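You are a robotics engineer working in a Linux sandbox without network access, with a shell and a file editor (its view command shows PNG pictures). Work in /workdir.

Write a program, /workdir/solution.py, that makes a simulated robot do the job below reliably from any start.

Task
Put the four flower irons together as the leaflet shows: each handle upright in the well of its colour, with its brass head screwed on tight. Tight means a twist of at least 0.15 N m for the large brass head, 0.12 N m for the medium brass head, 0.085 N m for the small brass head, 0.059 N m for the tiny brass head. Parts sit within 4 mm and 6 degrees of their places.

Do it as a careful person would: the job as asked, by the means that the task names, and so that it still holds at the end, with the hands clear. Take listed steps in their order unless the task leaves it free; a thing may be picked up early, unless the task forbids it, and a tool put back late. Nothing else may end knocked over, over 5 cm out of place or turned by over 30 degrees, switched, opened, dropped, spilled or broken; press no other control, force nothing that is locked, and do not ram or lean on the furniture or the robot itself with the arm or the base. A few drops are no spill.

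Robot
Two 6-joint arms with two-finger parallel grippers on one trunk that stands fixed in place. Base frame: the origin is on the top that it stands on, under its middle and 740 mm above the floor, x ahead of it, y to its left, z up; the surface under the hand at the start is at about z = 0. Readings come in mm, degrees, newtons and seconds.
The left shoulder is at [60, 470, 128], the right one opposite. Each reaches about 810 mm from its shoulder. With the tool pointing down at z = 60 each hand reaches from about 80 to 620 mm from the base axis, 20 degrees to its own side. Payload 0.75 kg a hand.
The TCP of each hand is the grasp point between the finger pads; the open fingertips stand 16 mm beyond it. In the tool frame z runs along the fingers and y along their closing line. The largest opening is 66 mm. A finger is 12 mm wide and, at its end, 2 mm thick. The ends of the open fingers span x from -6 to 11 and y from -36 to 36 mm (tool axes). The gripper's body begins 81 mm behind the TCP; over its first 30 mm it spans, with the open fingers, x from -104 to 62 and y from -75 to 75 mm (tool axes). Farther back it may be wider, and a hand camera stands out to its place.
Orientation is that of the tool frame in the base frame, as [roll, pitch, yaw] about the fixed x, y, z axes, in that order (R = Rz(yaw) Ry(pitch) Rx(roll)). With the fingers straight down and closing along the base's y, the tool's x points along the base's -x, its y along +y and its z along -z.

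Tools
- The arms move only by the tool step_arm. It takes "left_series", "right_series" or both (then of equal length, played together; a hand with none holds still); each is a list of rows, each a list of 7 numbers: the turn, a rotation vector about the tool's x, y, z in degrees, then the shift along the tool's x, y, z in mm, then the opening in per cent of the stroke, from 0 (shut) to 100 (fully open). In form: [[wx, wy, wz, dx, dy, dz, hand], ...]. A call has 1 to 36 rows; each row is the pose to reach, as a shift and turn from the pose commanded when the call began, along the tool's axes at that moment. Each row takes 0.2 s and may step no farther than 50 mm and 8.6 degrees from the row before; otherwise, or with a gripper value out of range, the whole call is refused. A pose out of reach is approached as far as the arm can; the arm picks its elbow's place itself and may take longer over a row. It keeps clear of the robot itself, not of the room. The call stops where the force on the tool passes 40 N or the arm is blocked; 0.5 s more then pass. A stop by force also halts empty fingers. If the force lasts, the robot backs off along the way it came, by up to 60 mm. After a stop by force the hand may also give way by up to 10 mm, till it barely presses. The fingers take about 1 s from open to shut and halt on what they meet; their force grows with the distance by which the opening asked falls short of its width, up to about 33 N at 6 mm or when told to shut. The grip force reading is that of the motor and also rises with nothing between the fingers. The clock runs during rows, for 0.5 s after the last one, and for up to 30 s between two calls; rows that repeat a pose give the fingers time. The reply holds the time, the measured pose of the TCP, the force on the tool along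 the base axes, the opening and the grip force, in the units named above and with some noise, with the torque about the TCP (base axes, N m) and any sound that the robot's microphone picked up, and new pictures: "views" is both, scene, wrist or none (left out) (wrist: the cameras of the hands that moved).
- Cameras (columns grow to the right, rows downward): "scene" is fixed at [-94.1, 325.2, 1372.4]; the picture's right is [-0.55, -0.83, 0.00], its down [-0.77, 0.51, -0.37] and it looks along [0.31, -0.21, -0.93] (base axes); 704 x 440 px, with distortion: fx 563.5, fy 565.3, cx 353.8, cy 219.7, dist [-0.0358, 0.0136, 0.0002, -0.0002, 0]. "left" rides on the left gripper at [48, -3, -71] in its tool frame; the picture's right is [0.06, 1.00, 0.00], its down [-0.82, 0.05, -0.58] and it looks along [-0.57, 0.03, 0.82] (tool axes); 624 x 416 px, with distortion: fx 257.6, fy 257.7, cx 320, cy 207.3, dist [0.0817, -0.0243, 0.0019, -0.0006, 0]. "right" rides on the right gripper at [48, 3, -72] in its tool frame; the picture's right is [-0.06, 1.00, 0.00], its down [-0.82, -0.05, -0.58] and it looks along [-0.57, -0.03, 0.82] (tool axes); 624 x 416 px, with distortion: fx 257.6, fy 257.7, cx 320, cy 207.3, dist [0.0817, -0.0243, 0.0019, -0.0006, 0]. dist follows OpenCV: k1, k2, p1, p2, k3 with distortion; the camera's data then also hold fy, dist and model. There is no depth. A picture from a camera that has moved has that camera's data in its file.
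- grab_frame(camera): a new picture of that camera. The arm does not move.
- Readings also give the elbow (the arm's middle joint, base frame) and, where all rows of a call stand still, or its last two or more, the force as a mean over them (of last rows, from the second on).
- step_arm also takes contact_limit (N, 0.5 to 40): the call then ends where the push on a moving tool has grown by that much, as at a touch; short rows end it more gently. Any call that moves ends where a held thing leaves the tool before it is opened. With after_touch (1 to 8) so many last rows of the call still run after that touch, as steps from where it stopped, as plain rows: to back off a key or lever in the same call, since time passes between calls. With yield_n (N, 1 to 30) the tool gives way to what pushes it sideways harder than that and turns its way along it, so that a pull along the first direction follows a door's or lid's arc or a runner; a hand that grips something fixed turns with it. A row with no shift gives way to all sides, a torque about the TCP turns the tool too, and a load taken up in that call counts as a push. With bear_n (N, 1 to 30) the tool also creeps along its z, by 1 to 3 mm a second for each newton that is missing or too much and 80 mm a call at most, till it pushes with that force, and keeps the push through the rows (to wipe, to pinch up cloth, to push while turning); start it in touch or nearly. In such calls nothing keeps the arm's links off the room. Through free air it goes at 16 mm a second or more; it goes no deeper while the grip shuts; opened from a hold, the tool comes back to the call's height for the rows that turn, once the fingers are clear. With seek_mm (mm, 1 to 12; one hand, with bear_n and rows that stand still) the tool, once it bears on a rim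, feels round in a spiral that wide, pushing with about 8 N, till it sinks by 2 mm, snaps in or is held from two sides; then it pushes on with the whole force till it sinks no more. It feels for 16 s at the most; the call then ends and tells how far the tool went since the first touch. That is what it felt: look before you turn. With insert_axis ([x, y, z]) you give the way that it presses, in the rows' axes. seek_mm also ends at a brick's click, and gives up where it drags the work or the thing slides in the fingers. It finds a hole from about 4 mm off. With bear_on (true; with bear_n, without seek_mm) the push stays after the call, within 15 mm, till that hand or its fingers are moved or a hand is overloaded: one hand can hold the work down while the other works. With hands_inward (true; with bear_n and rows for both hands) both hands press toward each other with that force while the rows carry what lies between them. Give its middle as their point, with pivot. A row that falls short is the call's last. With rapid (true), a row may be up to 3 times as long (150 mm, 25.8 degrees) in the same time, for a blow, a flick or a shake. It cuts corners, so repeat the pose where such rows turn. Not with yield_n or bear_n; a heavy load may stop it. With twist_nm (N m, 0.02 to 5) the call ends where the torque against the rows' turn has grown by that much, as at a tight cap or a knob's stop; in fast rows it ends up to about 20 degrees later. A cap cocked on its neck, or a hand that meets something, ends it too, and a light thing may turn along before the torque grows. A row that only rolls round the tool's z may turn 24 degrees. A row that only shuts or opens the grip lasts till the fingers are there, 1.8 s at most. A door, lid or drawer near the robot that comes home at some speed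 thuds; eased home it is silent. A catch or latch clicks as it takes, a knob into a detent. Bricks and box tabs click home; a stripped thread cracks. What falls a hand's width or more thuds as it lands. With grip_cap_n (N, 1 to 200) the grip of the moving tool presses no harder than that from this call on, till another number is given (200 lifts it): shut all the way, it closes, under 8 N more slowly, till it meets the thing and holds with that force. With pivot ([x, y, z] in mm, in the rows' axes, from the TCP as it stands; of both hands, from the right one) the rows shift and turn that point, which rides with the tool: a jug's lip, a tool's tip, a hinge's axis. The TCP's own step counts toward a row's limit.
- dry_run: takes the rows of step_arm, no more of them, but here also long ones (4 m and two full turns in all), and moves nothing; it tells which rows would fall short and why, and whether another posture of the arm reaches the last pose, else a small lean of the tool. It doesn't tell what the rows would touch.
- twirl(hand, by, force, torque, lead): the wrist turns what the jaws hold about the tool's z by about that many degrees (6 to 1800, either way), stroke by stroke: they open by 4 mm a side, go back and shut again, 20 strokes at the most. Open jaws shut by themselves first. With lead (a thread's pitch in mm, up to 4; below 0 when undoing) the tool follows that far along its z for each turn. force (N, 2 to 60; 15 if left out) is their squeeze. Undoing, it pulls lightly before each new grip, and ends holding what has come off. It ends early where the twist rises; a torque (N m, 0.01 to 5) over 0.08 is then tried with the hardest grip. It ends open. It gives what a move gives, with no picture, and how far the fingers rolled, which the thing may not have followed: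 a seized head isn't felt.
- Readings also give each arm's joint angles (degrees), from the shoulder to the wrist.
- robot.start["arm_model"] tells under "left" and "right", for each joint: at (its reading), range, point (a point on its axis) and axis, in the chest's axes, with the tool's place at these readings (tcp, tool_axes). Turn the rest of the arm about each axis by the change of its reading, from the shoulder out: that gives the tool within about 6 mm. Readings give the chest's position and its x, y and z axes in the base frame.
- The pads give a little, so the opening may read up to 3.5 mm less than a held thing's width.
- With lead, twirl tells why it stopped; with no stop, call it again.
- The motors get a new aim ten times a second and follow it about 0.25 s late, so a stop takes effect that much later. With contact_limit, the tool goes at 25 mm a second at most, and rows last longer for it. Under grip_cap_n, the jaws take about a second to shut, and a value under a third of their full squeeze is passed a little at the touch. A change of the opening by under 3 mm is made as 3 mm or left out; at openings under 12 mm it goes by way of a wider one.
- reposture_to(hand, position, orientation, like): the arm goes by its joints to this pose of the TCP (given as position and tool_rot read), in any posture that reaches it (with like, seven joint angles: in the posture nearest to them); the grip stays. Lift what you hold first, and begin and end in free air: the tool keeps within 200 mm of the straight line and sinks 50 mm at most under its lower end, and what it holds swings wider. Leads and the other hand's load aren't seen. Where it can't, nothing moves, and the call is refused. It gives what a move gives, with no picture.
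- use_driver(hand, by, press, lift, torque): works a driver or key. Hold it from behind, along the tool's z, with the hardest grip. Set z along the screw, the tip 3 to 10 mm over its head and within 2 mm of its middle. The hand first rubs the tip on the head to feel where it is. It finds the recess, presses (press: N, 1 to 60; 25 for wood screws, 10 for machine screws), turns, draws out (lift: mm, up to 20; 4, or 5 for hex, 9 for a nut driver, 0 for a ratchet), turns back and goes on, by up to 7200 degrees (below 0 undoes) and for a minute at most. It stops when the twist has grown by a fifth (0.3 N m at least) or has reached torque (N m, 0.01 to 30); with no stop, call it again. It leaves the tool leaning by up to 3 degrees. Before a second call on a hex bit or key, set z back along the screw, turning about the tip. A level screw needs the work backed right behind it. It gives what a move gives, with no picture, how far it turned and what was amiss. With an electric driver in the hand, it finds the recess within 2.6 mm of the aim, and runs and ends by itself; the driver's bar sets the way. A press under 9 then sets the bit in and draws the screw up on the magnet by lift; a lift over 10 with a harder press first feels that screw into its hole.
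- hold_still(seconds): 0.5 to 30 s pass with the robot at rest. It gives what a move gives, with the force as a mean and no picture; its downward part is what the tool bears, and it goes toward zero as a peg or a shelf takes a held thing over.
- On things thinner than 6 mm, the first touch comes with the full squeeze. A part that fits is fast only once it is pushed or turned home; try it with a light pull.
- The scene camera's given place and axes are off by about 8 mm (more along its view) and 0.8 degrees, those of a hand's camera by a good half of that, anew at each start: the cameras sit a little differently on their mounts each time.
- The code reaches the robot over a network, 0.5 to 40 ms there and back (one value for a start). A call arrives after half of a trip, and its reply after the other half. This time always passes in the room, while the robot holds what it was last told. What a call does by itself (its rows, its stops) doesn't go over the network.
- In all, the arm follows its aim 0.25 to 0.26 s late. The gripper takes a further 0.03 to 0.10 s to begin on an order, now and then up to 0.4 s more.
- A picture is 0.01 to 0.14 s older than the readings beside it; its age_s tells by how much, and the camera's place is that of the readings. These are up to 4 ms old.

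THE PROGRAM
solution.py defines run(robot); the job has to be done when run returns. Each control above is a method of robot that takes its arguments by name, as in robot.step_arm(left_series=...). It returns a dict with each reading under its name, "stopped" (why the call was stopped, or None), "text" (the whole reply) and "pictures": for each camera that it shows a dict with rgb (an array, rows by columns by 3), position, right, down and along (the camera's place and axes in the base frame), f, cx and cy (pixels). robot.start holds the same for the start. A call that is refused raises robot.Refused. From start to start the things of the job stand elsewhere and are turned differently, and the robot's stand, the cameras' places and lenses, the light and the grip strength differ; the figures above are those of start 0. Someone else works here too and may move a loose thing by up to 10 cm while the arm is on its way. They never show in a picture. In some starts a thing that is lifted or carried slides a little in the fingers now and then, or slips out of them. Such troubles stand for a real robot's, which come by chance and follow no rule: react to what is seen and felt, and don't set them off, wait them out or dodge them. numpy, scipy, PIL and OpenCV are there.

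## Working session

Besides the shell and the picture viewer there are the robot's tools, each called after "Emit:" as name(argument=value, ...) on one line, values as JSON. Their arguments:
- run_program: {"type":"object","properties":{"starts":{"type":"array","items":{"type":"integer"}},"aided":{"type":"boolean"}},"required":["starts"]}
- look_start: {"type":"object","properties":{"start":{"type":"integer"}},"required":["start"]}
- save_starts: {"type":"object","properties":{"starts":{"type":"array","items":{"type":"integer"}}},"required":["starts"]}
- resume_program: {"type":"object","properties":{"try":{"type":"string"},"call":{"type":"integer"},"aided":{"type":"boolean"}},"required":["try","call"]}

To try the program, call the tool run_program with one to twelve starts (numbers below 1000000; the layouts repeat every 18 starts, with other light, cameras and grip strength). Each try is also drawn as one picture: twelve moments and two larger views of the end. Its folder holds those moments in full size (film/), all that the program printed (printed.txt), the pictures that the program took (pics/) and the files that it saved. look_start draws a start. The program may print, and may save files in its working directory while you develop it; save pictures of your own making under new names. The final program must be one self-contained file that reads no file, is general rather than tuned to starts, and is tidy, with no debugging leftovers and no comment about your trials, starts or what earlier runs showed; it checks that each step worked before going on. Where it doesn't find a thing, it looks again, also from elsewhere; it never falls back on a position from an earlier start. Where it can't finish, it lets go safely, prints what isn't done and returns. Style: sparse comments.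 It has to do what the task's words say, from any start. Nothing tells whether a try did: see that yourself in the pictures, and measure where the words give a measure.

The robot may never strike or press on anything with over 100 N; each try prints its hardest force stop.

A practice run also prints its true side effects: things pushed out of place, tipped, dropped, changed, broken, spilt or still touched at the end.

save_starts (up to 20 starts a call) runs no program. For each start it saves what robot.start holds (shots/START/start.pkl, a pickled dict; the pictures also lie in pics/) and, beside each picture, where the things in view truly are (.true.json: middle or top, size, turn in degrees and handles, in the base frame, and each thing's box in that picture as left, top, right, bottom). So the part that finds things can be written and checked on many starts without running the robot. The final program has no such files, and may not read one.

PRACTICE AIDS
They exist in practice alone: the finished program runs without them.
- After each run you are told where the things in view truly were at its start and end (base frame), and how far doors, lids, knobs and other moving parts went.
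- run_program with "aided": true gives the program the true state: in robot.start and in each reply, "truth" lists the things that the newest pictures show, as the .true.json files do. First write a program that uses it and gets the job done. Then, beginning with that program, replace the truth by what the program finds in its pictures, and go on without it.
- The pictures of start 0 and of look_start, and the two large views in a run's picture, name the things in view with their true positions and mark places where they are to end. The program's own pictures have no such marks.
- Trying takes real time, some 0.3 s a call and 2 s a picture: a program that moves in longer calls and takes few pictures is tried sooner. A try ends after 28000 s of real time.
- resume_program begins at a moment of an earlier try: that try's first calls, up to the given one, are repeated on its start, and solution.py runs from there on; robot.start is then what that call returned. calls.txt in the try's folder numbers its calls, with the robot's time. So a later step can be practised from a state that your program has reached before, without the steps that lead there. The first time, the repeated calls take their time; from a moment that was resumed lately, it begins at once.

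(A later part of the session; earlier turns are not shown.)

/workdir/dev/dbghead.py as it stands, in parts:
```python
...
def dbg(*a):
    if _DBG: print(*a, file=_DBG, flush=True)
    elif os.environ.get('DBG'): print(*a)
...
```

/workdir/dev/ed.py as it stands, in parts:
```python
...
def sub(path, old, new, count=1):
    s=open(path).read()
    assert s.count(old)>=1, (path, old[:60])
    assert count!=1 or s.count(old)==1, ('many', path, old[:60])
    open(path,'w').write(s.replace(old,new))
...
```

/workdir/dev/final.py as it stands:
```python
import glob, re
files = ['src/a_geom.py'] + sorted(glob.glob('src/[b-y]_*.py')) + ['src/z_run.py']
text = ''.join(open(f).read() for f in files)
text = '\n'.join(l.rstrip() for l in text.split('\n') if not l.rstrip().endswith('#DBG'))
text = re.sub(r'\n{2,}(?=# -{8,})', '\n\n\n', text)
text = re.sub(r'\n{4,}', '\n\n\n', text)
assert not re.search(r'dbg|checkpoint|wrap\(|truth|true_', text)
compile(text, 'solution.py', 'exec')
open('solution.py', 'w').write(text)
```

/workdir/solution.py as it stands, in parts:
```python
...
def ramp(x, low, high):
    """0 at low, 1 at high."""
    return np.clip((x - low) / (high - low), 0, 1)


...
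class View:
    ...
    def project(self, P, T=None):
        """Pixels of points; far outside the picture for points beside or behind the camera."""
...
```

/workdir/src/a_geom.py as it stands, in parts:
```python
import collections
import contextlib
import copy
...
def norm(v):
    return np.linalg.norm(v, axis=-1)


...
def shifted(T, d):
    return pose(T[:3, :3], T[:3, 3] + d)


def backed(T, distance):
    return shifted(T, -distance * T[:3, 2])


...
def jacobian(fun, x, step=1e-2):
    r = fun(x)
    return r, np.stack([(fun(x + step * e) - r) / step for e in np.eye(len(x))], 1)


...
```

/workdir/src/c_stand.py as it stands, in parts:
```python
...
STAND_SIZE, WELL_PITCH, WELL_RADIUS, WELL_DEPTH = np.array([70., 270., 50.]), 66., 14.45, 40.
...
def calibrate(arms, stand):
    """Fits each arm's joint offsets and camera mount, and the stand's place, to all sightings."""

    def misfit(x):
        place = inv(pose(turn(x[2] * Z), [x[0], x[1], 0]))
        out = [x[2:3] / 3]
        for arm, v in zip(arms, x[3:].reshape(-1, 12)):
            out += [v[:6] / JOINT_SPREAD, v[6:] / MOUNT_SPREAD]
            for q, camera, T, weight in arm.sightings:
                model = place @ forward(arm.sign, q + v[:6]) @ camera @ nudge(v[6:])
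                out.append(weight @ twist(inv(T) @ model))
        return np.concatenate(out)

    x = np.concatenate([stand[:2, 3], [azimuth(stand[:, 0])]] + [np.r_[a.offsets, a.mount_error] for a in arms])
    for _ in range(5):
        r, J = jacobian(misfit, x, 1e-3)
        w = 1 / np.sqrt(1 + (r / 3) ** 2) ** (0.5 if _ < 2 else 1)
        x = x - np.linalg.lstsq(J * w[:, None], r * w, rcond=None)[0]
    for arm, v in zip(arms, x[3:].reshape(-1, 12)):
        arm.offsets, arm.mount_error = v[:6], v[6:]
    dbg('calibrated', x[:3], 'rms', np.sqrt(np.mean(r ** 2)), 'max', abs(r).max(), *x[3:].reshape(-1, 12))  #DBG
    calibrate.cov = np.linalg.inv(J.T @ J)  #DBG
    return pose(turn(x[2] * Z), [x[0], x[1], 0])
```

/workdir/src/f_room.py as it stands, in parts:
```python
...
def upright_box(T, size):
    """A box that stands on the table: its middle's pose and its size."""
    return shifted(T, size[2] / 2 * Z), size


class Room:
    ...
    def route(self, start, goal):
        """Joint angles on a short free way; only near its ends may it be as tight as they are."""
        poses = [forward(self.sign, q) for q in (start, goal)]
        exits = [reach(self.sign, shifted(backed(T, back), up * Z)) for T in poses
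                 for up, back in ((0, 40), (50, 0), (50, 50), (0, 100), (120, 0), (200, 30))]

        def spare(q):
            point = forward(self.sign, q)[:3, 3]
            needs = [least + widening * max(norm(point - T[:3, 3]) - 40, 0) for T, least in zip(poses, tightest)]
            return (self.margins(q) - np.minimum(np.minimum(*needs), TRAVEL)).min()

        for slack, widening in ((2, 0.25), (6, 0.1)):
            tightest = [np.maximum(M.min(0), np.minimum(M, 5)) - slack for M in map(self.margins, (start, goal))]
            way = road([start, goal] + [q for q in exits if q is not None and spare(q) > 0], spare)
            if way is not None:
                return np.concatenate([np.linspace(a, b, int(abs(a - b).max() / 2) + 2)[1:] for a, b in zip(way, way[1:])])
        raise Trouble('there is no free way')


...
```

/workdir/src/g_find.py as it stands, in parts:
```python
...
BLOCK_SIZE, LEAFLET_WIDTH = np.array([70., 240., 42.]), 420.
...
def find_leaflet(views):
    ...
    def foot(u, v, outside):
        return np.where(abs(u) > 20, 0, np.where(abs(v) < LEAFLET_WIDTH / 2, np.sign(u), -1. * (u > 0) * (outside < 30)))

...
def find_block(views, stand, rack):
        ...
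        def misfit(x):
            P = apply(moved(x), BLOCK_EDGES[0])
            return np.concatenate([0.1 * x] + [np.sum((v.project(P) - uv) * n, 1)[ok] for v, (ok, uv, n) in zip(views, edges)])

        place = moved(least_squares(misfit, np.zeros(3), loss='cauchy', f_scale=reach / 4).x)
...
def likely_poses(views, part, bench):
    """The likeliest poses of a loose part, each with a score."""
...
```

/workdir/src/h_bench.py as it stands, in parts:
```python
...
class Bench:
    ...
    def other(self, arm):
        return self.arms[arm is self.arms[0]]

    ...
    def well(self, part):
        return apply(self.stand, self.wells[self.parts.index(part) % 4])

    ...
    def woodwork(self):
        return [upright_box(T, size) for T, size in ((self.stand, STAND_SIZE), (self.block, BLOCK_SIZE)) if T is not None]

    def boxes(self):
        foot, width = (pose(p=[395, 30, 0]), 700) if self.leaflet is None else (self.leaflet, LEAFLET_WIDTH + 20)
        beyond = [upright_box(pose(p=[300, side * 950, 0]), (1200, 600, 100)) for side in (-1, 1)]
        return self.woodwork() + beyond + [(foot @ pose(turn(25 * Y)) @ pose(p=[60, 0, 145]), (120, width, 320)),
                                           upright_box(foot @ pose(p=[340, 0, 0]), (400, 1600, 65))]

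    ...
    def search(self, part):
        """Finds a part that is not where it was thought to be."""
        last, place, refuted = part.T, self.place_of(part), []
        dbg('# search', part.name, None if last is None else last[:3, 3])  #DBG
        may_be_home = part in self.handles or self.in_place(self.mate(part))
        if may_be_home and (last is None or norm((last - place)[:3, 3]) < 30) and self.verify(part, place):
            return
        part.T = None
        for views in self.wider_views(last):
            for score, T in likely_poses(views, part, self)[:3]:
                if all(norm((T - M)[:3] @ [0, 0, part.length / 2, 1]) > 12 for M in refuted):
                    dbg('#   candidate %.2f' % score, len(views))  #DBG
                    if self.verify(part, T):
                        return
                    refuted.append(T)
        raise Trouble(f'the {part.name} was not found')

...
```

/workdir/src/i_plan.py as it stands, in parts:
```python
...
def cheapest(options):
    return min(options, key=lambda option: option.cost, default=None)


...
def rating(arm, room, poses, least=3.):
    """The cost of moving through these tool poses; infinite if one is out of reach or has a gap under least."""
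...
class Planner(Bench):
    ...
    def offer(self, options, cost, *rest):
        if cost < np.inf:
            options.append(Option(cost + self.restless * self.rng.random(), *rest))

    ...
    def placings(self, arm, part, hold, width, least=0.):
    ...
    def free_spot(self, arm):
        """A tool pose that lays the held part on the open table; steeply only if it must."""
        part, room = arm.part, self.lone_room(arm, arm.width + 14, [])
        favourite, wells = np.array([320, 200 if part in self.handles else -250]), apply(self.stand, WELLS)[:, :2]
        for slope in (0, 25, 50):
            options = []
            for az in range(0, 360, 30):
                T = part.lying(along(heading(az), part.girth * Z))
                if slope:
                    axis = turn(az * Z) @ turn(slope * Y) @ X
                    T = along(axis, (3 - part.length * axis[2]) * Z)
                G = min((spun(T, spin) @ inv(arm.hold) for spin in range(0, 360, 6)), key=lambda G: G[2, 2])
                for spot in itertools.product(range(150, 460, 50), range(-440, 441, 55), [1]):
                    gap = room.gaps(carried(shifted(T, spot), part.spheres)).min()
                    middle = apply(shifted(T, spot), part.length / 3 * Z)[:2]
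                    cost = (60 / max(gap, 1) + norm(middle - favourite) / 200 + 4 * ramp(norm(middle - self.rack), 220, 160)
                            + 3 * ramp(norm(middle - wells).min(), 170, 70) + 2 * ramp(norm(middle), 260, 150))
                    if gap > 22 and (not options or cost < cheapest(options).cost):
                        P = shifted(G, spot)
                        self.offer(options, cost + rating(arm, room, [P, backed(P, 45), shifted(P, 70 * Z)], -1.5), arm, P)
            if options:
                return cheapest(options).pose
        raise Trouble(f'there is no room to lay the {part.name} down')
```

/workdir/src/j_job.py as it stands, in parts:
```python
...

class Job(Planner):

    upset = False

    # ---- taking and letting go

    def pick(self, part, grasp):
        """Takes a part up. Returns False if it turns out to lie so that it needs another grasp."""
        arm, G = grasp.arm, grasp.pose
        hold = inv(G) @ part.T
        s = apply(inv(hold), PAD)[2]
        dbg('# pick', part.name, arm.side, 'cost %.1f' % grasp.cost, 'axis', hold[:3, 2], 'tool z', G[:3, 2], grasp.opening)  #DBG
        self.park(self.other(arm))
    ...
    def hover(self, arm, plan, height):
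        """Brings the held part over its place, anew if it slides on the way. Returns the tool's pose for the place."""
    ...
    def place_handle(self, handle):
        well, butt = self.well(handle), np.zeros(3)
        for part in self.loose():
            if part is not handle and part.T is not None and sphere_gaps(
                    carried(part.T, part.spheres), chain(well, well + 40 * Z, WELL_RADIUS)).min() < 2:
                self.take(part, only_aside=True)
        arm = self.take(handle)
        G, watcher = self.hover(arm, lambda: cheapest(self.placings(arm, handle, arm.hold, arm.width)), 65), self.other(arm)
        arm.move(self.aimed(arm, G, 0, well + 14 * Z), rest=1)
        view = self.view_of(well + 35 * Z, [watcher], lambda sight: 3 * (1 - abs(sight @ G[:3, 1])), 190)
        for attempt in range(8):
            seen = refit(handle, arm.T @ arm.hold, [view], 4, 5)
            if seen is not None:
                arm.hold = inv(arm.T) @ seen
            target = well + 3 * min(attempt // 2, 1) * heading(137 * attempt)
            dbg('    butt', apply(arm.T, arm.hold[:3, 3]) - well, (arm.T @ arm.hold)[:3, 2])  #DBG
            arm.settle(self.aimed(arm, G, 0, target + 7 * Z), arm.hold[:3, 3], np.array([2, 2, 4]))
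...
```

```bash
cd /workdir; python3 - <<'E'
import sys; sys.path.insert(0,'dev')
from ed import *
sub('src/f_room.py','''                return np.concatenate([np.linspace(a, b, int(abs(a - b).max() / 2) + 2)[1:] for a, b in zip(way, way[1:])])''',
'''                return np.concatenate([np.linspace(a, b, int(abs(a - b).max() / 2) + 2)[1:]
                                       for a, b in zip(way, way[1:])])''')
sub('src/g_find.py','''        return np.where(abs(u) > 20, 0, np.where(abs(v) < LEAFLET_WIDTH / 2, np.sign(u), -1. * (u > 0) * (outside < 30)))''',
'''        beside = -1. * (u > 0) * (outside < 30)
        return np.where(abs(u) > 20, 0, np.where(abs(v) < LEAFLET_WIDTH / 2, np.sign(u), beside))''')
sub('src/g_find.py','''            return np.concatenate([0.1 * x] + [np.sum((v.project(P) - uv) * n, 1)[ok] for v, (ok, uv, n) in zip(views, edges)])''',
'''            return np.concatenate([0.1 * x] + [np.sum((v.project(P) - uv) * n, 1)[ok]
                                               for v, (ok, uv, n) in zip(views, edges)])''')
sub('src/h_bench.py','''        return [upright_box(T, size) for T, size in ((self.stand, STAND_SIZE), (self.block, BLOCK_SIZE)) if T is not None]''',
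'''        pieces = (self.stand, STAND_SIZE), (self.block, BLOCK_SIZE)
        return [upright_box(T, size) for T, size in pieces if T is not None]''')
sub('src/h_bench.py','''    def boxes(self):
''','''    def boxes(self):
        """The woodwork, the leaflet and the outskirts of the table; all its far side until the leaflet is seen."""
''')
sub('src/i_plan.py','''                    cost = (60 / max(gap, 1) + norm(middle - favourite) / 200 + 4 * ramp(norm(middle - self.rack), 220, 160)
                            + 3 * ramp(norm(middle - wells).min(), 170, 70) + 2 * ramp(norm(middle), 260, 150))
                    if gap > 22 and (not options or cost < cheapest(options).cost):
                        P = shifted(G, spot)
                        self.offer(options, cost + rating(arm, room, [P, backed(P, 45), shifted(P, 70 * Z)], -1.5), arm, P)''',
'''                    cost = (60 / max(gap, 1) + norm(middle - favourite) / 200 + 2 * ramp(norm(middle), 260, 150)
                            + 4 * ramp(norm(middle - self.rack), 220, 160)
                            + 3 * ramp(norm(middle - wells).min(), 170, 70))
                    if gap > 22 and (not options or cost < cheapest(options).cost):
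                        P = shifted(G, spot)
                        cost += rating(arm, room, [P, backed(P, 45), shifted(P, 70 * Z)], -1.5)
                        self.offer(options, cost, arm, P)''')
sub('src/j_job.py','''        G, watcher = self.hover(arm, lambda: cheapest(self.placings(arm, handle, arm.hold, arm.width)), 65), self.other(arm)
''','''        watcher = self.other(arm)
        G = self.hover(arm, lambda: cheapest(self.placings(arm, handle, arm.hold, arm.width)), 65)
''')
sub('src/j_job.py','''        well, butt = self.well(handle), np.zeros(3)
''','''        well = self.well(handle)
''')
sub('src/h_bench.py','''            for score, T in likely_poses(views, part, self)[:3]:''','''            for _, T in likely_poses(views, part, self)[:3]:''')
sub('src/h_bench.py',"""dbg('#   candidate %.2f' % score, len(views))""","""dbg('#   candidate %.2f' % _, len(views))""")
sub('src/c_stand.py','''    for _ in range(5):
        r, J = jacobian(misfit, x, 1e-3)
        w = 1 / np.sqrt(1 + (r / 3) ** 2) ** (0.5 if _ < 2 else 1)''','''    for sternness in (0.5, 0.5, 1, 1, 1):
        r, J = jacobian(misfit, x, 1e-3)
        w = 1 / np.sqrt(1 + (r / 3) ** 2) ** sternness''')
sub('src/a_geom.py','''import collections
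''','''"""Puts the four flower irons together.

The hand cameras first calibrate both arms on the stand and map the table. Then, in the leaflet's order, each
handle is stood in its well, and one hand holds it while the other sets its head on and screws that tight.
"""
import collections
''')
sub('src/j_job.py','''class Job(Planner):

    upset = False
''','''class Job(Planner):
    """The steps of the job, and the recovery from those that fail."""

    upset = False
''')
E
python3 dev/final.py; awk 'length>120{print FILENAME": "FNR": "length}' solution.py; dev/build.sh src/z_run.py
```

```text
(no output)
```

Emit:
run_program(starts=[1008,1009,1010,1011,1012,1013,1014,1015,1016], aided=false)

```text
start 1008: the program ran to its end; ended at 1284 s after 859 calls; force stops 0; side effects: none; picture: runs/040_start1008/film.png
truly, at the start (base frame, mm): red iron handle middle [411.0, 320.0, 22.0], turned -64.0 degrees; green iron handle middle [359.0, 428.0, 22.0], turned -64.0 degrees; blue iron handle middle [437.0, 266.0, 22.0], turned -64.0 degrees; yellow iron handle middle [385.0, 374.0, 22.0], turned -64.0 degrees; large brass head middle [412.0, -74.0, 13.0], turned 155.0 degrees; medium brass head middle [416.0, -367.0, 10.0], turned 67.0 degrees; small brass head middle [407.0, -187.0, 8.0], turned -17.0 degrees; tiny brass head middle [237.0, -330.0, 45.0], turned -100.0 degrees; leaflet middle [627.0, 37.0, 133.0], turned -89.0 degrees; handle rest middle [398.0, 347.0, 7.0], turned -64.0 degrees; drilled block middle [242.0, -300.0, 21.0], turned -100.0 degrees
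truly, at the end (base frame, mm): red iron handle middle [333.0, 119.0, 76.0], turned 144.0 degrees; green iron handle middle [333.0, 54.0, 76.0], turned -70.0 degrees; blue iron handle middle [334.0, -14.0, 76.0], turned -66.0 degrees; yellow iron handle middle [333.0, -80.0, 76.0], turned -141.0 degrees; large brass head middle [334.0, 119.0, 182.0], turned -69.0 degrees; medium brass head middle [333.0, 54.0, 177.0], turned -60.0 degrees; small brass head middle [334.0, -14.0, 174.0], turned -60.0 degrees; tiny brass head middle [334.0, -80.0, 171.0], turned -126.0 degrees; drilled block middle [242.0, -300.0, 21.0], turned -100.0 degrees; handle rest middle [397.0, 348.0, 7.0], turned -64.0 degrees
Trouble: the large head is not seen in the fingers
Trouble: the large head is not seen in the fingers
Trouble: the large head is not seen in the fingers
Trouble: the large head is not seen in the fingers
Trouble: the large head is not seen in the fingers
Trouble: the large head has shifted in the fingers
Trouble: the yellow handle has slipped out of the fingers
The large head is on the red handle, tightened with 0.24 N m.
The medium head is on the green handle, tightened with 0.19 N m.
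The small head is on the blue handle, tightened with 0.15 N m.
The tiny head is on the yellow handle, tightened with 0.12 N m.

start 1009: the program ran to its end; ended at 1250 s after 818 calls; force stops 1, the hardest at 46 N; side effects: none; picture: runs/040_start1009/film.png
truly, at the start (base frame, mm): red iron handle middle [245.0, 294.0, 22.0], turned -89.0 degrees; green iron handle middle [242.0, 414.0, 22.0], turned -89.0 degrees; blue iron handle middle [247.0, 234.0, 22.0], turned -89.0 degrees; yellow iron handle middle [244.0, 354.0, 22.0], turned -89.0 degrees; large brass head middle [427.0, -277.0, 13.0], turned 77.0 degrees; medium brass head middle [259.0, -232.0, 10.0], turned 46.0 degrees; small brass head middle [404.0, -12.0, 8.0], turned 61.0 degrees; tiny brass head middle [358.0, -325.0, 45.0], turned -90.0 degrees; drilled block middle [358.0, -295.0, 21.0], turned -90.0 degrees; leaflet middle [604.0, -52.0, 133.0], turned -90.0 degrees; handle rest middle [245.0, 324.0, 7.0], turned -89.0 degrees
truly, at the end (base frame, mm): red iron handle middle [333.0, 119.0, 76.0], turned 128.0 degrees; green iron handle middle [332.0, 52.0, 76.0], turned -74.0 degrees; blue iron handle middle [332.0, -12.0, 76.0], turned -91.0 degrees; yellow iron handle middle [332.0, -78.0, 76.0], turned -105.0 degrees; large brass head middle [335.0, 120.0, 182.0], turned -35.0 degrees; medium brass head middle [332.0, 52.0, 177.0], turned -69.0 degrees; small brass head middle [332.0, -12.0, 174.0], turned -23.0 degrees; tiny brass head middle [332.0, -78.0, 171.0], turned -165.0 degrees; handle rest middle [244.0, 325.0, 7.0], turned -89.0 degrees; drilled block middle [357.0, -295.0, 21.0], turned -90.0 degrees
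Trouble: the red handle has slipped out of the fingers
Trouble: the blue handle has slipped out of the fingers
Trouble: the yellow handle has slipped out of the fingers
Trouble: the right arm stopped in row 2 (right hand): the held thing left the tool
Trouble: the right arm stopped in row 1 (right hand): the force on the tool passed its limit at 46 N (the readings are from after the stop)
The large head is on the red handle, tightened with 0.20 N m.
The medium head is on the green handle, tightened with 0.18 N m.
The small head is on the blue handle, tightened with 0.16 N m.
The tiny head is on the yellow handle, tightened with 0.13 N m.

start 1010: the program ran to its end; ended at 1073 s after 744 calls; force stops 0; side effects: none; picture: runs/040_start1010/film.png
truly, at the start (base frame, mm): red iron handle middle [263.0, 228.0, 22.0], turned -88.0 degrees; green iron handle middle [259.0, 348.0, 22.0], turned -88.0 degrees; blue iron handle middle [265.0, 168.0, 22.0], turned -88.0 degrees; yellow iron handle middle [261.0, 288.0, 22.0], turned -88.0 degrees; large brass head middle [392.0, -46.0, 13.0], turned 137.0 degrees; medium brass head middle [357.0, -310.0, 10.0], turned 113.0 degrees; small brass head middle [234.0, -10.0, 8.0], turned -81.0 degrees; tiny brass head middle [198.0, -333.0, 45.0], turned -77.0 degrees; handle rest middle [262.0, 258.0, 7.0], turned -88.0 degrees; leaflet middle [564.0, -44.0, 133.0], turned -89.0 degrees; drilled block middle [191.0, -303.0, 21.0], turned -77.0 degrees
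truly, at the end (base frame, mm): red iron handle middle [283.0, 68.0, 76.0], turned 145.0 degrees; green iron handle middle [283.0, 3.0, 76.0], turned -91.0 degrees; blue iron handle middle [283.0, -63.0, 76.0], turned -68.0 degrees; yellow iron handle middle [284.0, -129.0, 76.0], turned -83.0 degrees; large brass head middle [283.0, 68.0, 182.0], turned -48.0 degrees; medium brass head middle [283.0, 3.0, 177.0], turned -50.0 degrees; small brass head middle [283.0, -63.0, 174.0], turned -144.0 degrees; tiny brass head middle [284.0, -129.0, 171.0], turned -37.0 degrees; drilled block middle [191.0, -304.0, 21.0], turned -77.0 degrees; handle rest middle [262.0, 258.0, 7.0], turned -88.0 degrees
The large head is on the red handle, tightened with 0.23 N m.
The medium head is on the green handle, tightened with 0.20 N m.
The small head is on the blue handle, tightened with 0.19 N m.
The tiny head is on the yellow handle, tightened with 0.14 N m.

start 1011: the program ran to its end; ended at 1054 s after 731 calls; force stops 0; side effects: none; picture: runs/040_start1011/film.png
truly, at the start (base frame, mm): red iron handle middle [381.0, 222.0, 22.0], turned -75.0 degrees; green iron handle middle [349.0, 338.0, 22.0], turned -75.0 degrees; blue iron handle middle [397.0, 164.0, 22.0], turned -75.0 degrees; yellow iron handle middle [365.0, 280.0, 22.0], turned -75.0 degrees; large brass head middle [96.0, -295.0, 13.0], turned -144.0 degrees; medium brass head middle [493.0, -351.0, 10.0], turned 108.0 degrees; small brass head middle [202.0, -9.0, 8.0], turned -98.0 degrees; tiny brass head middle [327.0, -379.0, 45.0], turned -86.0 degrees; handle rest middle [373.0, 251.0, 7.0], turned -75.0 degrees; leaflet middle [587.0, -30.0, 133.0], turned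 -90.0 degrees; drilled block middle [325.0, -349.0, 21.0], turned -86.0 degrees
truly, at the end (base frame, mm): red iron handle middle [283.0, 69.0, 76.0], turned -86.0 degrees; green iron handle middle [282.0, 3.0, 76.0], turned -93.0 degrees; blue iron handle middle [283.0, -63.0, 76.0], turned -44.0 degrees; yellow iron handle middle [284.0, -129.0, 76.0], turned -89.0 degrees; large brass head middle [283.0, 69.0, 182.0], turned -46.0 degrees; medium brass head middle [282.0, 3.0, 177.0], turned -58.0 degrees; small brass head middle [282.0, -63.0, 174.0], turned -159.0 degrees; tiny brass head middle [284.0, -130.0, 171.0], turned -31.0 degrees; drilled block middle [324.0, -349.0, 21.0], turned -86.0 degrees; handle rest middle [372.0, 252.0, 7.0], turned -75.0 degrees; cream rose middle [162.0, 805.0, 71.0], turned 180.0 degrees
The large head is on the red handle, tightened with 0.23 N m.
The medium head is on the green handle, tightened with 0.22 N m.
The small head is on the blue handle, tightened with 0.19 N m.
The tiny head is on the yellow handle, tightened with 0.15 N m.

start 1012: the program ran to its end; ended at 1006 s after 690 calls; force stops 0; side effects: none; picture: runs/040_start1012/film.png
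truly, at the start (base frame, mm): red iron handle middle [254.0, 272.0, 22.0], turned -62.0 degrees; green iron handle middle [197.0, 377.0, 22.0], turned -62.0 degrees; blue iron handle middle [283.0, 219.0, 22.0], turned -62.0 degrees; yellow iron handle middle [226.0, 324.0, 22.0], turned -62.0 degrees; large brass head middle [252.0, -434.0, 13.0], turned -156.0 degrees; medium brass head middle [420.0, -273.0, 10.0], turned -59.0 degrees; small brass head middle [392.0, -430.0, 8.0], turned 69.0 degrees; tiny brass head middle [292.0, -254.0, 45.0], turned -73.0 degrees; leaflet middle [598.0, 121.0, 133.0], turned -86.0 degrees; drilled block middle [283.0, -225.0, 21.0], turned -73.0 degrees; handle rest middle [240.0, 298.0, 7.0], turned -62.0 degrees
truly, at the end (base frame, mm): red iron handle middle [332.0, 119.0, 76.0], turned 159.0 degrees; green iron handle middle [334.0, 54.0, 76.0], turned -74.0 degrees; blue iron handle middle [333.0, -12.0, 76.0], turned -57.0 degrees; yellow iron handle middle [334.0, -79.0, 76.0], turned -101.0 degrees; large brass head middle [332.0, 120.0, 182.0], turned -69.0 degrees; medium brass head middle [334.0, 54.0, 177.0], turned -51.0 degrees; small brass head middle [333.0, -13.0, 174.0], turned -62.0 degrees; tiny brass head middle [334.0, -79.0, 171.0], turned -118.0 degrees; handle rest middle [240.0, 298.0, 7.0], turned -62.0 degrees; drilled block middle [283.0, -225.0, 21.0], turned -73.0 degrees
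The large head is on the red handle, tightened with 0.22 N m.
The medium head is on the green handle, tightened with 0.21 N m.
The small head is on the blue handle, tightened with 0.17 N m.
The tiny head is on the yellow handle, tightened with 0.11 N m.

start 1013: the program ran to its end; ended at 1057 s after 740 calls; force stops 0; side effects: none; picture: runs/040_start1013/film.png
truly, at the start (base frame, mm): red iron handle middle [259.0, 255.0, 22.0], turned -74.0 degrees; green iron handle middle [225.0, 370.0, 22.0], turned -74.0 degrees; blue iron handle middle [275.0, 197.0, 22.0], turned -74.0 degrees; yellow iron handle middle [242.0, 312.0, 22.0], turned -74.0 degrees; large brass head middle [366.0, -159.0, 13.0], turned -60.0 degrees; medium brass head middle [521.0, -330.0, 10.0], turned 142.0 degrees; small brass head middle [303.0, -287.0, 8.0], turned -99.0 degrees; tiny brass head middle [189.0, -302.0, 45.0], turned -55.0 degrees; leaflet middle [545.0, 75.0, 133.0], turned -93.0 degrees; handle rest middle [250.0, 284.0, 7.0], turned -74.0 degrees; drilled block middle [172.0, -278.0, 21.0], turned -55.0 degrees
truly, at the end (base frame, mm): red iron handle middle [282.0, 69.0, 76.0], turned 147.0 degrees; green iron handle middle [282.0, 3.0, 76.0], turned -96.0 degrees; blue iron handle middle [283.0, -63.0, 76.0], turned -71.0 degrees; yellow iron handle middle [282.0, -129.0, 76.0], turned -83.0 degrees; large brass head middle [282.0, 68.0, 182.0], turned -72.0 degrees; medium brass head middle [282.0, 3.0, 177.0], turned -54.0 degrees; small brass head middle [283.0, -63.0, 174.0], turned -58.0 degrees; tiny brass head middle [282.0, -129.0, 171.0], turned -27.0 degrees; drilled block middle [172.0, -278.0, 21.0], turned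 -55.0 degrees; handle rest middle [250.0, 284.0, 7.0], turned -74.0 degrees; cream rose middle [162.0, 805.0, 71.0], turned 180.0 degrees
The large head is on the red handle, tightened with 0.22 N m.
The medium head is on the green handle, tightened with 0.19 N m.
The small head is on the blue handle, tightened with 0.15 N m.
The tiny head is on the yellow handle, tightened with 0.11 N m.

start 1014: the program ran to its end; ended at 1065 s after 730 calls; force stops 0; side effects: none; picture: runs/040_start1014/film.png
truly, at the start (base frame, mm): red iron handle middle [289.0, 367.0, 22.0], turned -103.0 degrees; green iron handle middle [317.0, 484.0, 22.0], turned -103.0 degrees; blue iron handle middle [276.0, 308.0, 22.0], turned -103.0 degrees; yellow iron handle middle [303.0, 425.0, 22.0], turned -103.0 degrees; large brass head middle [331.0, -358.0, 13.0], turned -114.0 degrees; medium brass head middle [479.0, -161.0, 10.0], turned -156.0 degrees; small brass head middle [386.0, 120.0, 8.0], turned -119.0 degrees; tiny brass head middle [223.0, -275.0, 45.0], turned -80.0 degrees; drilled block middle [217.0, -245.0, 21.0], turned -80.0 degrees; handle rest middle [296.0, 396.0, 7.0], turned -103.0 degrees; leaflet middle [551.0, 141.0, 133.0], turned -98.0 degrees
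truly, at the end (base frame, mm): red iron handle middle [283.0, 168.0, 76.0], turned 149.0 degrees; green iron handle middle [282.0, 102.0, 76.0], turned -75.0 degrees; blue iron handle middle [283.0, 37.0, 76.0], turned -104.0 degrees; yellow iron handle middle [283.0, -29.0, 76.0], turned -66.0 degrees; large brass head middle [282.0, 168.0, 182.0], turned -59.0 degrees; medium brass head middle [281.0, 101.0, 177.0], turned -55.0 degrees; small brass head middle [283.0, 37.0, 174.0], turned -31.0 degrees; tiny brass head middle [283.0, -29.0, 171.0], turned -51.0 degrees; handle rest middle [296.0, 396.0, 7.0], turned -103.0 degrees; drilled block middle [217.0, -245.0, 21.0], turned -80.0 degrees
The large head is on the red handle, tightened with 0.22 N m.
The medium head is on the green handle, tightened with 0.34 N m.
The small head is on the blue handle, tightened with 0.13 N m.
The tiny head is on the yellow handle, tightened with 0.09 N m.

start 1015: the program ran to its end; ended at 1330 s after 946 calls; force stops 0; side effects: none; picture: runs/040_start1015/film.png
truly, at the start (base frame, mm): red iron handle middle [339.0, 237.0, 22.0], turned -88.0 degrees; green iron handle middle [334.0, 357.0, 22.0], turned -88.0 degrees; blue iron handle middle [341.0, 177.0, 22.0], turned -88.0 degrees; yellow iron handle middle [336.0, 297.0, 22.0], turned -88.0 degrees; large brass head middle [320.0, -18.0, 13.0], turned -97.0 degrees; medium brass head middle [54.0, -300.0, 10.0], turned 107.0 degrees; small brass head middle [173.0, -68.0, 8.0], turned 63.0 degrees; tiny brass head middle [331.0, -351.0, 45.0], turned -62.0 degrees; leaflet middle [537.0, -30.0, 133.0], turned -90.0 degrees; handle rest middle [338.0, 267.0, 7.0], turned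 -88.0 degrees; drilled block middle [317.0, -324.0, 21.0], turned -62.0 degrees
truly, at the end (base frame, mm): red iron handle middle [233.0, 69.0, 76.0], turned -89.0 degrees; green iron handle middle [232.0, 2.0, 76.0], turned -51.0 degrees; blue iron handle middle [232.0, -64.0, 76.0], turned -135.0 degrees; yellow iron handle middle [233.0, -129.0, 76.0], turned -96.0 degrees; large brass head middle [232.0, 68.0, 182.0], turned -69.0 degrees; medium brass head middle [232.0, 3.0, 177.0], turned -85.0 degrees; small brass head middle [233.0, -64.0, 174.0], turned -67.0 degrees; tiny brass head middle [233.0, -129.0, 171.0], turned -54.0 degrees; drilled block middle [317.0, -324.0, 21.0], turned -62.0 degrees; handle rest middle [337.0, 267.0, 7.0], turned -88.0 degrees; cream rose middle [112.0, 805.0, 71.0], turned 180.0 degrees
Trouble: the blue handle has slipped out of the fingers
Trouble: the yellow handle sits badly in the fingers
Trouble: the tiny head does not go into its handle
The large head is on the red handle, tightened with 0.30 N m.
The medium head is on the green handle, tightened with 0.21 N m.
The small head is on the blue handle, tightened with 0.12 N m.
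The tiny head is on the yellow handle, tightened with 0.11 N m.

start 1016: the program ran to its end; ended at 1091 s after 758 calls; force stops 0; side effects: none; picture: runs/040_start1016/film.png
truly, at the start (base frame, mm): red iron handle middle [293.0, 258.0, 22.0], turned -73.0 degrees; green iron handle middle [257.0, 373.0, 22.0], turned -73.0 degrees; blue iron handle middle [310.0, 201.0, 22.0], turned -73.0 degrees; yellow iron handle middle [275.0, 315.0, 22.0], turned -73.0 degrees; large brass head middle [370.0, -36.0, 13.0], turned 38.0 degrees; medium brass head middle [352.0, -148.0, 10.0], turned -143.0 degrees; small brass head middle [450.0, -411.0, 8.0], turned -11.0 degrees; tiny brass head middle [254.0, -350.0, 45.0], turned -57.0 degrees; handle rest middle [284.0, 287.0, 7.0], turned -73.0 degrees; leaflet middle [552.0, 45.0, 133.0], turned -98.0 degrees; drilled block middle [237.0, -325.0, 21.0], turned -57.0 degrees
truly, at the end (base frame, mm): red iron handle middle [283.0, 69.0, 76.0], turned 145.0 degrees; green iron handle middle [283.0, 3.0, 76.0], turned -92.0 degrees; blue iron handle middle [283.0, -64.0, 76.0], turned -75.0 degrees; yellow iron handle middle [283.0, -129.0, 76.0], turned -87.0 degrees; large brass head middle [283.0, 69.0, 182.0], turned -30.0 degrees; medium brass head middle [284.0, 3.0, 177.0], turned -40.0 degrees; small brass head middle [283.0, -64.0, 174.0], turned -80.0 degrees; tiny brass head middle [283.0, -129.0, 171.0], turned -20.0 degrees; drilled block middle [237.0, -325.0, 21.0], turned -57.0 degrees; handle rest middle [284.0, 287.0, 7.0], turned -73.0 degrees; cream rose middle [162.0, 805.0, 71.0], turned 180.0 degrees
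Trouble: the yellow handle does not go into its well
The large head is on the red handle, tightened with 0.29 N m.
The medium head is on the green handle, tightened with 0.25 N m.
The small head is on the blue handle, tightened with 0.22 N m.
The tiny head is on the yellow handle, tightened with 0.13 N m.
```

```bash
cd /workdir; grep -n '^#\|hold \|refit large' runs/040_start1008/dbg.txt | cut -c1-200 | sed -n 1,75p
```

```text
152:# pick red handle left cost 1.3 axis [-0.97 -0.   -0.26] tool z [-0.24 -0.12 -0.96] 42.8
171:    hold [71.98  0.13 23.76] [-0.97  0.   -0.23] slant 103.01073120684632 w 21.8 0.8309859154929577
172:# hover cost 1.4 tool z [-0.75 -0.62 -0.23]
186:    hold [70.73  0.27 23.35] [-0.98 -0.   -0.21] slant 102.22967997246587 w 21.8 0.6388888888888888
211:# confirm red handle (array([ 0.6 ,  2.35, -0.82]), np.float64(0.4591703062186292))
213:# pick large head right cost 0.7 axis [-0.98  0.    0.17] tool z [ 0.   -0.02 -1.  ] 60.0
218:      refit large head 10 shift [-0.99  0.66 -1.9 ] axis [ 0.03 -0.33 -0.8 ] 69 0.95
222:      refit large head 10 shift [-0.1  -0.16 -1.91] axis [ 0.24 -0.14 -1.33] 69 0.96
228:      refit large head 10 shift [ 0.59 -0.47 -0.88] axis [ 0.05 -2.02 -0.01] 18 0.26
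229:      refit large head 26 shift [ 0.6  -0.46 -0.89] axis [ 0.05 -2.06 -0.01] 17 0.25
230:    hold [ 3.25 -0.47  4.44] [-0.98 -0.04  0.17] slant 80.05706894162405 w 36.3 0.2647058823529412
234:# TROUBLE the large head is not seen in the fingers 
237:# search large head [445.71 -83.29  29.8 ]
247:#   candidate 0.76 3
252:      refit large head 10 shift [ 4.17  1.52 -4.07] axis [ 2.12  2.37 -3.02] 56 0.98
253:      refit large head 10 shift [-0.73 -2.95 -2.24] axis [-0.01  0.4   0.91] 74 0.88
254:#   verify large head [447.93 -80.96  14.  ] [-0.84  0.48 -0.26] shares 0.98 0.88 apart [ 4.9   4.47 -1.83] skew 0.8 
255:      refit large head 10 shift [-1.48  0.94  2.85] axis [-1.26 -1.54  1.87] 123 0.88
257:# pick large head right cost 0.9 axis [-0.98  0.    0.17] tool z [ 0.02 -0.01 -1.  ] 60.0
262:      refit large head 10 shift [-1.44 -0.01 -1.97] axis [ 0.2   0.06 -0.77] 71 0.97
266:      refit large head 10 shift [ 0.04  0.24 -1.7 ] axis [ 0.28 -0.15 -1.53] 69 0.96
274:      refit large head 10 shift [ 0.88 -0.29 -1.37] axis [ 0.   -0.23 -0.  ] 18 0.26
275:      refit large head 26 shift [ 0.87 -0.3  -1.35] axis [ 0.   -0.23 -0.  ] 18 0.26
276:    hold [ 2.74 -0.29  5.37] [-0.98 -0.01  0.18] slant 79.78965107703478 w 36.7 0.2647058823529412
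280:# TROUBLE the large head is not seen in the fingers 
283:# search large head [444.68 -78.38  28.71]
293:#   candidate 0.74 3
298:      refit large head 10 shift [ 3.92  1.28 -3.55] axis [ 2.22  2.54 -2.71] 54 1.0
299:      refit large head 10 shift [-0.71 -3.52 -2.4 ] axis [-0.64 -1.44 -0.42] 71 0.85
300:#   verify large head [446.02 -74.36  14.48] [-0.82  0.51 -0.26] shares 1.00 0.85 apart [ 4.63  4.8  -1.15] skew 0.7 
301:      refit large head 10 shift [-1.42  1.29  2.82] axis [-0.88 -0.47  2.45] 121 0.88
303:# pick large head right cost 1.4 axis [-0.98  0.    0.17] tool z [ 0.03 -0.   -1.  ] 60.0
308:      refit large head 10 shift [-0.98  0.3  -1.97] axis [ 0.2   0.03 -0.83] 73 1.0
312:      refit large head 10 shift [-0.27 -0.07 -1.85] axis [ 0.17 -0.2  -1.2 ] 68 0.94
318:      refit large head 10 shift [ 0.51 -0.36 -1.31] axis [ 0.08 -3.11 -0.01] 18 0.26
319:      refit large head 26 shift [ 0.51 -0.36 -1.32] axis [ 0.08 -3.11 -0.01] 18 0.26
320:    hold [ 3.18 -0.36  3.82] [-0.98 -0.05  0.18] slant 79.86538886661202 w 36.3 0.2647058823529412
324:# TROUBLE the large head is not seen in the fingers 
327:# search large head [441.86 -75.19  28.02]
337:#   candidate 0.75 3
342:      refit large head 10 shift [ 3.44  1.3  -3.13] axis [ 1.93  1.89 -2.44] 54 1.0
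343:      refit large head 10 shift [-0.74 -3.93 -2.49] axis [-1.59 -3.73 -1.94] 71 0.89
344:#   verify large head [443.66 -71.63  15.01] [-0.8   0.55 -0.25] shares 1.00 0.89 apart [ 4.18  5.22 -0.65] skew 0.5 
345:      refit large head 10 shift [-1.02  1.63  2.69] axis [-0.57  0.48  3.21] 120 0.87
347:# pick large head right cost 1.1 axis [-0.95  0.    0.31] tool z [-0.1   0.06 -0.99] 60.0
352:      refit large head 10 shift [-1.84  0.08 -1.98] axis [ 0.34  0.2  -0.94] 71 0.96
356:      refit large head 10 shift [ 0.04  0.13 -1.4 ] axis [ 0.19 -0.11 -1.08] 64 0.94
366:      refit large head 10 shift [ 1.23 -0.29 -0.87] axis [-0.    0.02  0.  ] 18 0.28
367:      refit large head 26 shift [ 1.22 -0.31 -0.89] axis [ 0. -0. -0.] 19 0.3
368:    hold [ 4.84 -0.31  8.93] [-0.95 -0.    0.31] slant 72.06407497952034 w 37.1 0.296875
372:# TROUBLE the large head is not seen in the fingers 
375:# search large head [438.96 -69.34  29.89]
385:#   candidate 0.75 3
390:      refit large head 10 shift [ 3.44  1.46 -3.06] axis [ 2.02  1.81 -2.63] 54 1.0
391:      refit large head 10 shift [-0.69 -3.47 -2.43] axis [-0.72 -1.17 -0.12] 78 0.93
392:#   verify large head [442.85 -66.91  15.09] [-0.78  0.57 -0.26] shares 1.00 0.93 apart [ 4.13  4.93 -0.63] skew 0.6 
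393:      refit large head 10 shift [-1.    1.51  2.63] axis [-1.06 -0.73  2.2 ] 120 0.88
395:# pick large head right cost 1.6 axis [-0.95 -0.    0.31] tool z [-0.1   0.06 -0.99] 60.0
400:      refit large head 10 shift [-1.67  0.16 -1.96] axis [ 0.3   0.07 -1.07] 69 0.96
404:      refit large head 10 shift [ 0.12 -0.25 -1.35] axis [ 0.14 -0.18 -1.08] 54 0.93
414:      refit large head 10 shift [ 1.37 -0.27 -1.05] axis [-0.   -0.05  0.  ] 18 0.28
415:      refit large head 26 shift [ 1.36 -0.26 -1.03] axis [-0.   -0.04  0.  ] 18 0.28
416:    hold [ 2.97 -0.27  8.  ] [-0.95  0.01  0.3 ] slant 72.30246241219974 w 37.1 0.28125
420:# TROUBLE the large head is not seen in the fingers 
423:# search large head [441.03 -66.69  29.91]
433:#   candidate 0.76 3
438:      refit large head 10 shift [ 3.02  1.18 -2.61] axis [ 1.87  1.83 -2.08] 54 1.0
439:      refit large head 10 shift [-1.06 -3.76 -2.6 ] axis [-1.35 -2.87 -1.61] 72 0.9
440:#   verify large head [441.92 -63.77  15.36] [-0.78  0.57 -0.25] shares 1.00 0.90 apart [ 4.08  4.94 -0.01] skew 0.9 
441:      refit large head 10 shift [-0.58  1.69  2.53] axis [-0.51  0.35  2.75] 121 0.88
443:# pick large head right cost 1.4 axis [-0.95 -0.    0.31] tool z [-0.1   0.07 -0.99] 60.0
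448:      refit large head 10 shift [-1.69 -0.01 -1.81] axis [ 0.2  -0.03 -0.89] 71 0.96
452:      refit large head 10 shift [-0.02  0.23 -1.52] axis [ 0.17 -0.24 -1.34] 67 0.96
458:      refit large head 10 shift [ 0.48 -0.33 -1.13] axis [ 0.03 -2.05 -0.01] 20 0.33
459:      refit large head 26 shift [ 0.58 -0.34 -1.4 ] axis [ 0.01 -1.23 -0.  ] 23 0.38
```

```bash
cd /workdir; n=$(grep -n 'held thing left' runs/040_start1009/dbg.txt | head -1 | cut -d: -f1); sed -n "$((n-45)),$((n+40))p" runs/040_start1009/dbg.txt | cut -c1-240
```

```text
     settle [-2.09  3.2  -2.14]
   left 1 rows at [404.12  -2.84  14.8 ] lag [1.88 1.83 1.56] F [-1.7  2.   1. ] w 20.7 0.0 t 161.1  
     settle [-0.8   1.75 -1.93]
   left 1 rows at [404.23  -2.93  14.7 ] lag [2.53 1.35 2.09] F [-3.   3.   2.6] w 20.7 0.0 t 161.8  
     settle [-0.69  1.65 -2.04]
   left 3 rows at [404.72  -3.75  14.59] lag [3.03 0.55 1.99] F [2.3 0.1 3.1] w 6.8 32.6 t 163.2  {'grip_cap_n': 200}
   left 7 rows at [401.57  -1.05  65.47] lag [  0.21   4.03 -21.31] F [-0.3  1.  -3.7] w 6.8 33.3 t 165.1  
   [call 72 picture {'camera': 'left'}]
      refit small head 10 shift [0.36 1.15 0.2 ] axis [-0.7  -0.22  2.01] 69 1.0
      refit small head 10 shift [0.36 1.15 0.2 ] axis [-0.7  -0.22  2.01] 69 1.0
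      refit small head 10 shift [0.36 1.15 0.2 ] axis [-0.71 -0.21  2.04] 69 1.0
      refit small head 10 shift [-9.23  0.9  -4.34] axis [-1.28  0.08  3.92] 35 0.51
      refit small head 10 shift [0.36 1.15 0.2 ] axis [-0.71 -0.21  2.07] 69 1.0
    hold [29.25  1.14 21.72] [-0.95 -0.   -0.31] slant 108.0402701606905 w 6.8 1.0
# lay down small head [ 168.76 -134.62   19.34]
   left 16 rows at [ 170.35 -133.95   96.57] lag [ 4.59  3.13 -5.13] F [-1.6  9.8 -2.1] w 6.8 32.9 t 169.3  
   left 5 rows at [ 169.89 -135.23   37.95] lag [6.6  0.56 0.43] F [ 0.  -1.4  1.3] w 6.8 33.2 t 170.9  
   left 2 rows at [ 167.63 -133.75   19.76] lag [5.26 0.77 0.41] F [-0.8 -1.3  2.1] w 6.8 33.0 t 171.8  
     settle [-1.13  0.87  0.42]
   left 3 rows at [ 166.92 -133.82   17.34] lag [ 4.56  0.67 -1.99] F [ 1.  -2.4  1.4] w 20.9 0.1 t 173.1  {'grip_cap_n': 200}
   left 3 rows at [ 173.9  -119.28   47.78] lag [  0.17   0.4  -14.14] F [  2.6 -10.5  -0.9] w 20.9 0.0 t 174.3  
   [call 78 picture {'camera': 'left'}]
      refit small head 10 shift [ 0.57  1.2  -1.04] axis [ 0.51 -0.31 -0.04] 56 1.0
=== checkpoint step call 78
# pick red handle left cost 1.3 axis [-0.97 -0.   -0.26] tool z [-0.26 -0.01 -0.96] 42.8
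   left 3 rows at [ 173.03 -119.02   48.23] lag [ -0.63   0.6  -13.64] F [ 2.9 -8.8 -0.9] w 42.8 0.1 t 177.5  {'grip_cap_n': 200}
   left 16 rows at [272.53 294.53 100.66] lag [ 1.75 -0.65  4.6 ] F [ 1.  -0.6  2.5] w 42.8 0.0 t 181.3  
   [call 81 picture {'camera': 'left'}]
      refit red handle 10 shift [-1.16 -0.29  1.  ] axis [-0.01  0.04 -0.88] 75 1.0
   left 6 rows at [262.16 296.45  47.59] lag [ 4.72 -1.12  3.37] F [ 0.8 -0.3  1.5] w 42.8 0.1 t 183.2  
     settle [-0.43 -0.25 -5.27]
   [call 83 picture {'camera': 'left'}]
      refit red handle 10 shift [ 0.08 -0.03 -0.07] axis [-0.02  0.07 -1.35] 71 1.0
   left 2 rows at [255.56 295.76  28.83] lag [ 5.29 -1.8   2.82] F [1.3 0.7 1.2] w 42.8 0.1 t 184.2  
     settle [-0.32 -0.75  0.12]
   left 3 rows at [254.69 295.27  27.34] lag [ 4.39 -2.3   1.32] F [0.1 1.  3.1] w 21.2 33.4 t 185.7  {'grip_cap_n': 200}
   left 6 rows at [252.   297.56  90.86] lag [-1.56  1.66 -4.81] F [-1.   0.3 -3.1] w 21.1 33.4 t 187.6  
   [call 87 picture {'camera': 'left'}]
      refit red handle 10 shift [-0.13  0.58  0.09] axis [-0.22 -0.06  0.83] 54 0.76
      refit red handle 10 shift [-0.14  0.58  0.1 ] axis [-0.22 -0.06  0.84] 54 0.76
      refit red handle 10 shift [-0.13  0.58  0.1 ] axis [-0.22 -0.06  0.83] 54 0.76
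      refit red handle 10 shift [-1.14  0.77 -0.32] axis [-0.28  0.1   1.09] 34 0.48
      refit red handle 10 shift [-0.66  0.92 -3.04] axis [-1.46 -0.52  7.29] 42 0.59
    hold [72.82  0.68 23.55] [-0.97 -0.   -0.24] slant 104.17043732590041 w 21.1 0.7605633802816901
# hover cost 1.4 tool z [-0.74 -0.62 -0.24]
   left 36 rows at [271.9  227.33 145.47] lag [-66.65 100.73  -5.76] F [ 1.7 -0.1 -0.4] w 0.0 23.7 t 191.3 stopped in row 12 (left hand): the held thing left the tool; the commanded pose is now the measured one 
# TROUBLE the red handle has slipped out of the fingers 
   left 8 rows at [195.18 400.82 302.51] lag [-2.15 -0.57  0.9 ] F [ 1.2 -1.5  1.6] w 0.0 23.4 t 193.5  
=== checkpoint step call 89
# search red handle [210.95 273.49  20.  ]
   left 13 rows at [190.65 360.42 251.78] lag [-0.13  0.41  1.85] F [ 2.1 -1.8  1.5] w 0.0 23.0 t 196.8  
   [call 91 picture {'camera': 'left'}]
   left 15 rows at [317.02 301.41 178.66] lag [-3.89  0.52  0.51] F [-4.3  1.8 -1.9] w 0.0 23.4 t 200.6  
   [call 93 picture {'camera': 'left'}]
   right 17 rows at [208.81  81.34 166.66] lag [ 2.61 -8.45 -8.08] F [-3.1 -5.8 -1.5] w 66.1 0.2 t 204.8  
   [call 95 picture {'camera': 'right'}]
   candidate red handle [295.04 152.    13.82] [-0.99 -0.12 -0.  ] 138 0.94 2
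   candidate red handle [176.48 136.47  12.27] [0.99 0.13 0.02] 67 0.43 2
   candidate red handle [295.05 152.    13.82] [-0.99 -0.12 -0.  ] 138 0.94 2
   candidate red handle [176.48 136.47  12.26] [0.99 0.13 0.02] 67 0.43 2
   candidate red handle [286.08 166.24  33.32] [0.36 0.62 0.7 ] 5 0.47 1
   candidate red handle [333.1  236.86 115.26] [-0.41 -0.59 -0.69] 0 0.0 1
   candidate red handle [251.39  86.8   87.24] [-0.56  0.49 -0.67] 28 0.17 2
   candidate red handle [186.05 145.44   5.49] [ 0.47 -0.55  0.69] 34 0.21 2
#   candidate 0.77 3
   right 4 rows at [220.63  66.91 132.21] lag [-0.11 -5.86 -5.77] F [-3.5 -6.1 -1.6] w 66.1 0.0 t 206.8  
   [call 97 picture {'camera': 'right'}]
   right 14 rows at [ 200.97 -393.99  305.55] lag [2.81 4.8  0.5 ] F [1.5 1.4 2.6] w 66.1 0.0 t 210.4  
   left 13 rows at [223.32 184.97 149.85] lag [ 4.39  0.42 -0.21] F [ 2.1 -3.3 -0.9] w 0.0 23.1 t 213.5  
   [call 100 picture {'camera': 'left'}]
      refit red handle 10 shift [ 1.02 -0.04  0.33] axis [ 0.28 -1.8   1.94] 85 0.94
      refit red handle 10 shift [0.56 0.04 0.17] axis [ 0.05 -0.36 -0.18] 87 0.97
      refit red handle 10 shift [-2.85 -1.53  1.63] axis [ -0.83 -10.    11.32] 46 0.51
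      refit red handle 26 shift [ 0.95 -3.14  3.52] axis [-0.09 -6.73  7.42] 45 0.5
      refit red handle 10 shift [-3.12  2.97  6.89] axis [-2.43  6.11 12.09] 48 0.53
      refit red handle 26 shift [-3.14  2.94  6.84] axis [-2.43  6.12 12.09] 48 0.53
#   verify red handle [295.71 154.3   11.64] [-0.99 -0.15  0.03] shares 0.94 0.97 apart [ 0.46 -0.08  0.16] skew 0.5 
      refit red handle 10 shift [ 0.02  0.08 -0.07] axis [-0.12  0.89 -0.66] 173 0.96
=== checkpoint step call 100
# pick red handle left cost 0.8 axis [-0.97  0.   -0.26] tool z [ 0.26  0.03 -0.97] 42.8
   left 3 rows at [222.69 184.78 149.57] lag [ 3.69  0.22 -0.51] F [ 1.3 -2.   0.5] w 42.1 0.1 t 216.3  {'grip_cap_n': 200}
   left 14 rows at [198.51 142.18  83.67] lag [ 1.69  3.41 -1.18] F [-1.5  4.8 -0.6] w 42.1 0.0 t 219.7  
   [call 103 picture {'camera': 'left'}]
      refit red handle 10 shift [ 0.52 -0.19  1.94] axis [-0.03  0.26 -0.5 ] 71 1.0
   left 5 rows at [211.95 141.43  49.43] lag [-0.55 -1.58  4.01] F [-0.5 -0.4  3.1] w 42.1 0.1 t 221.3  
     settle [-0.53 -0.37  3.19]
```

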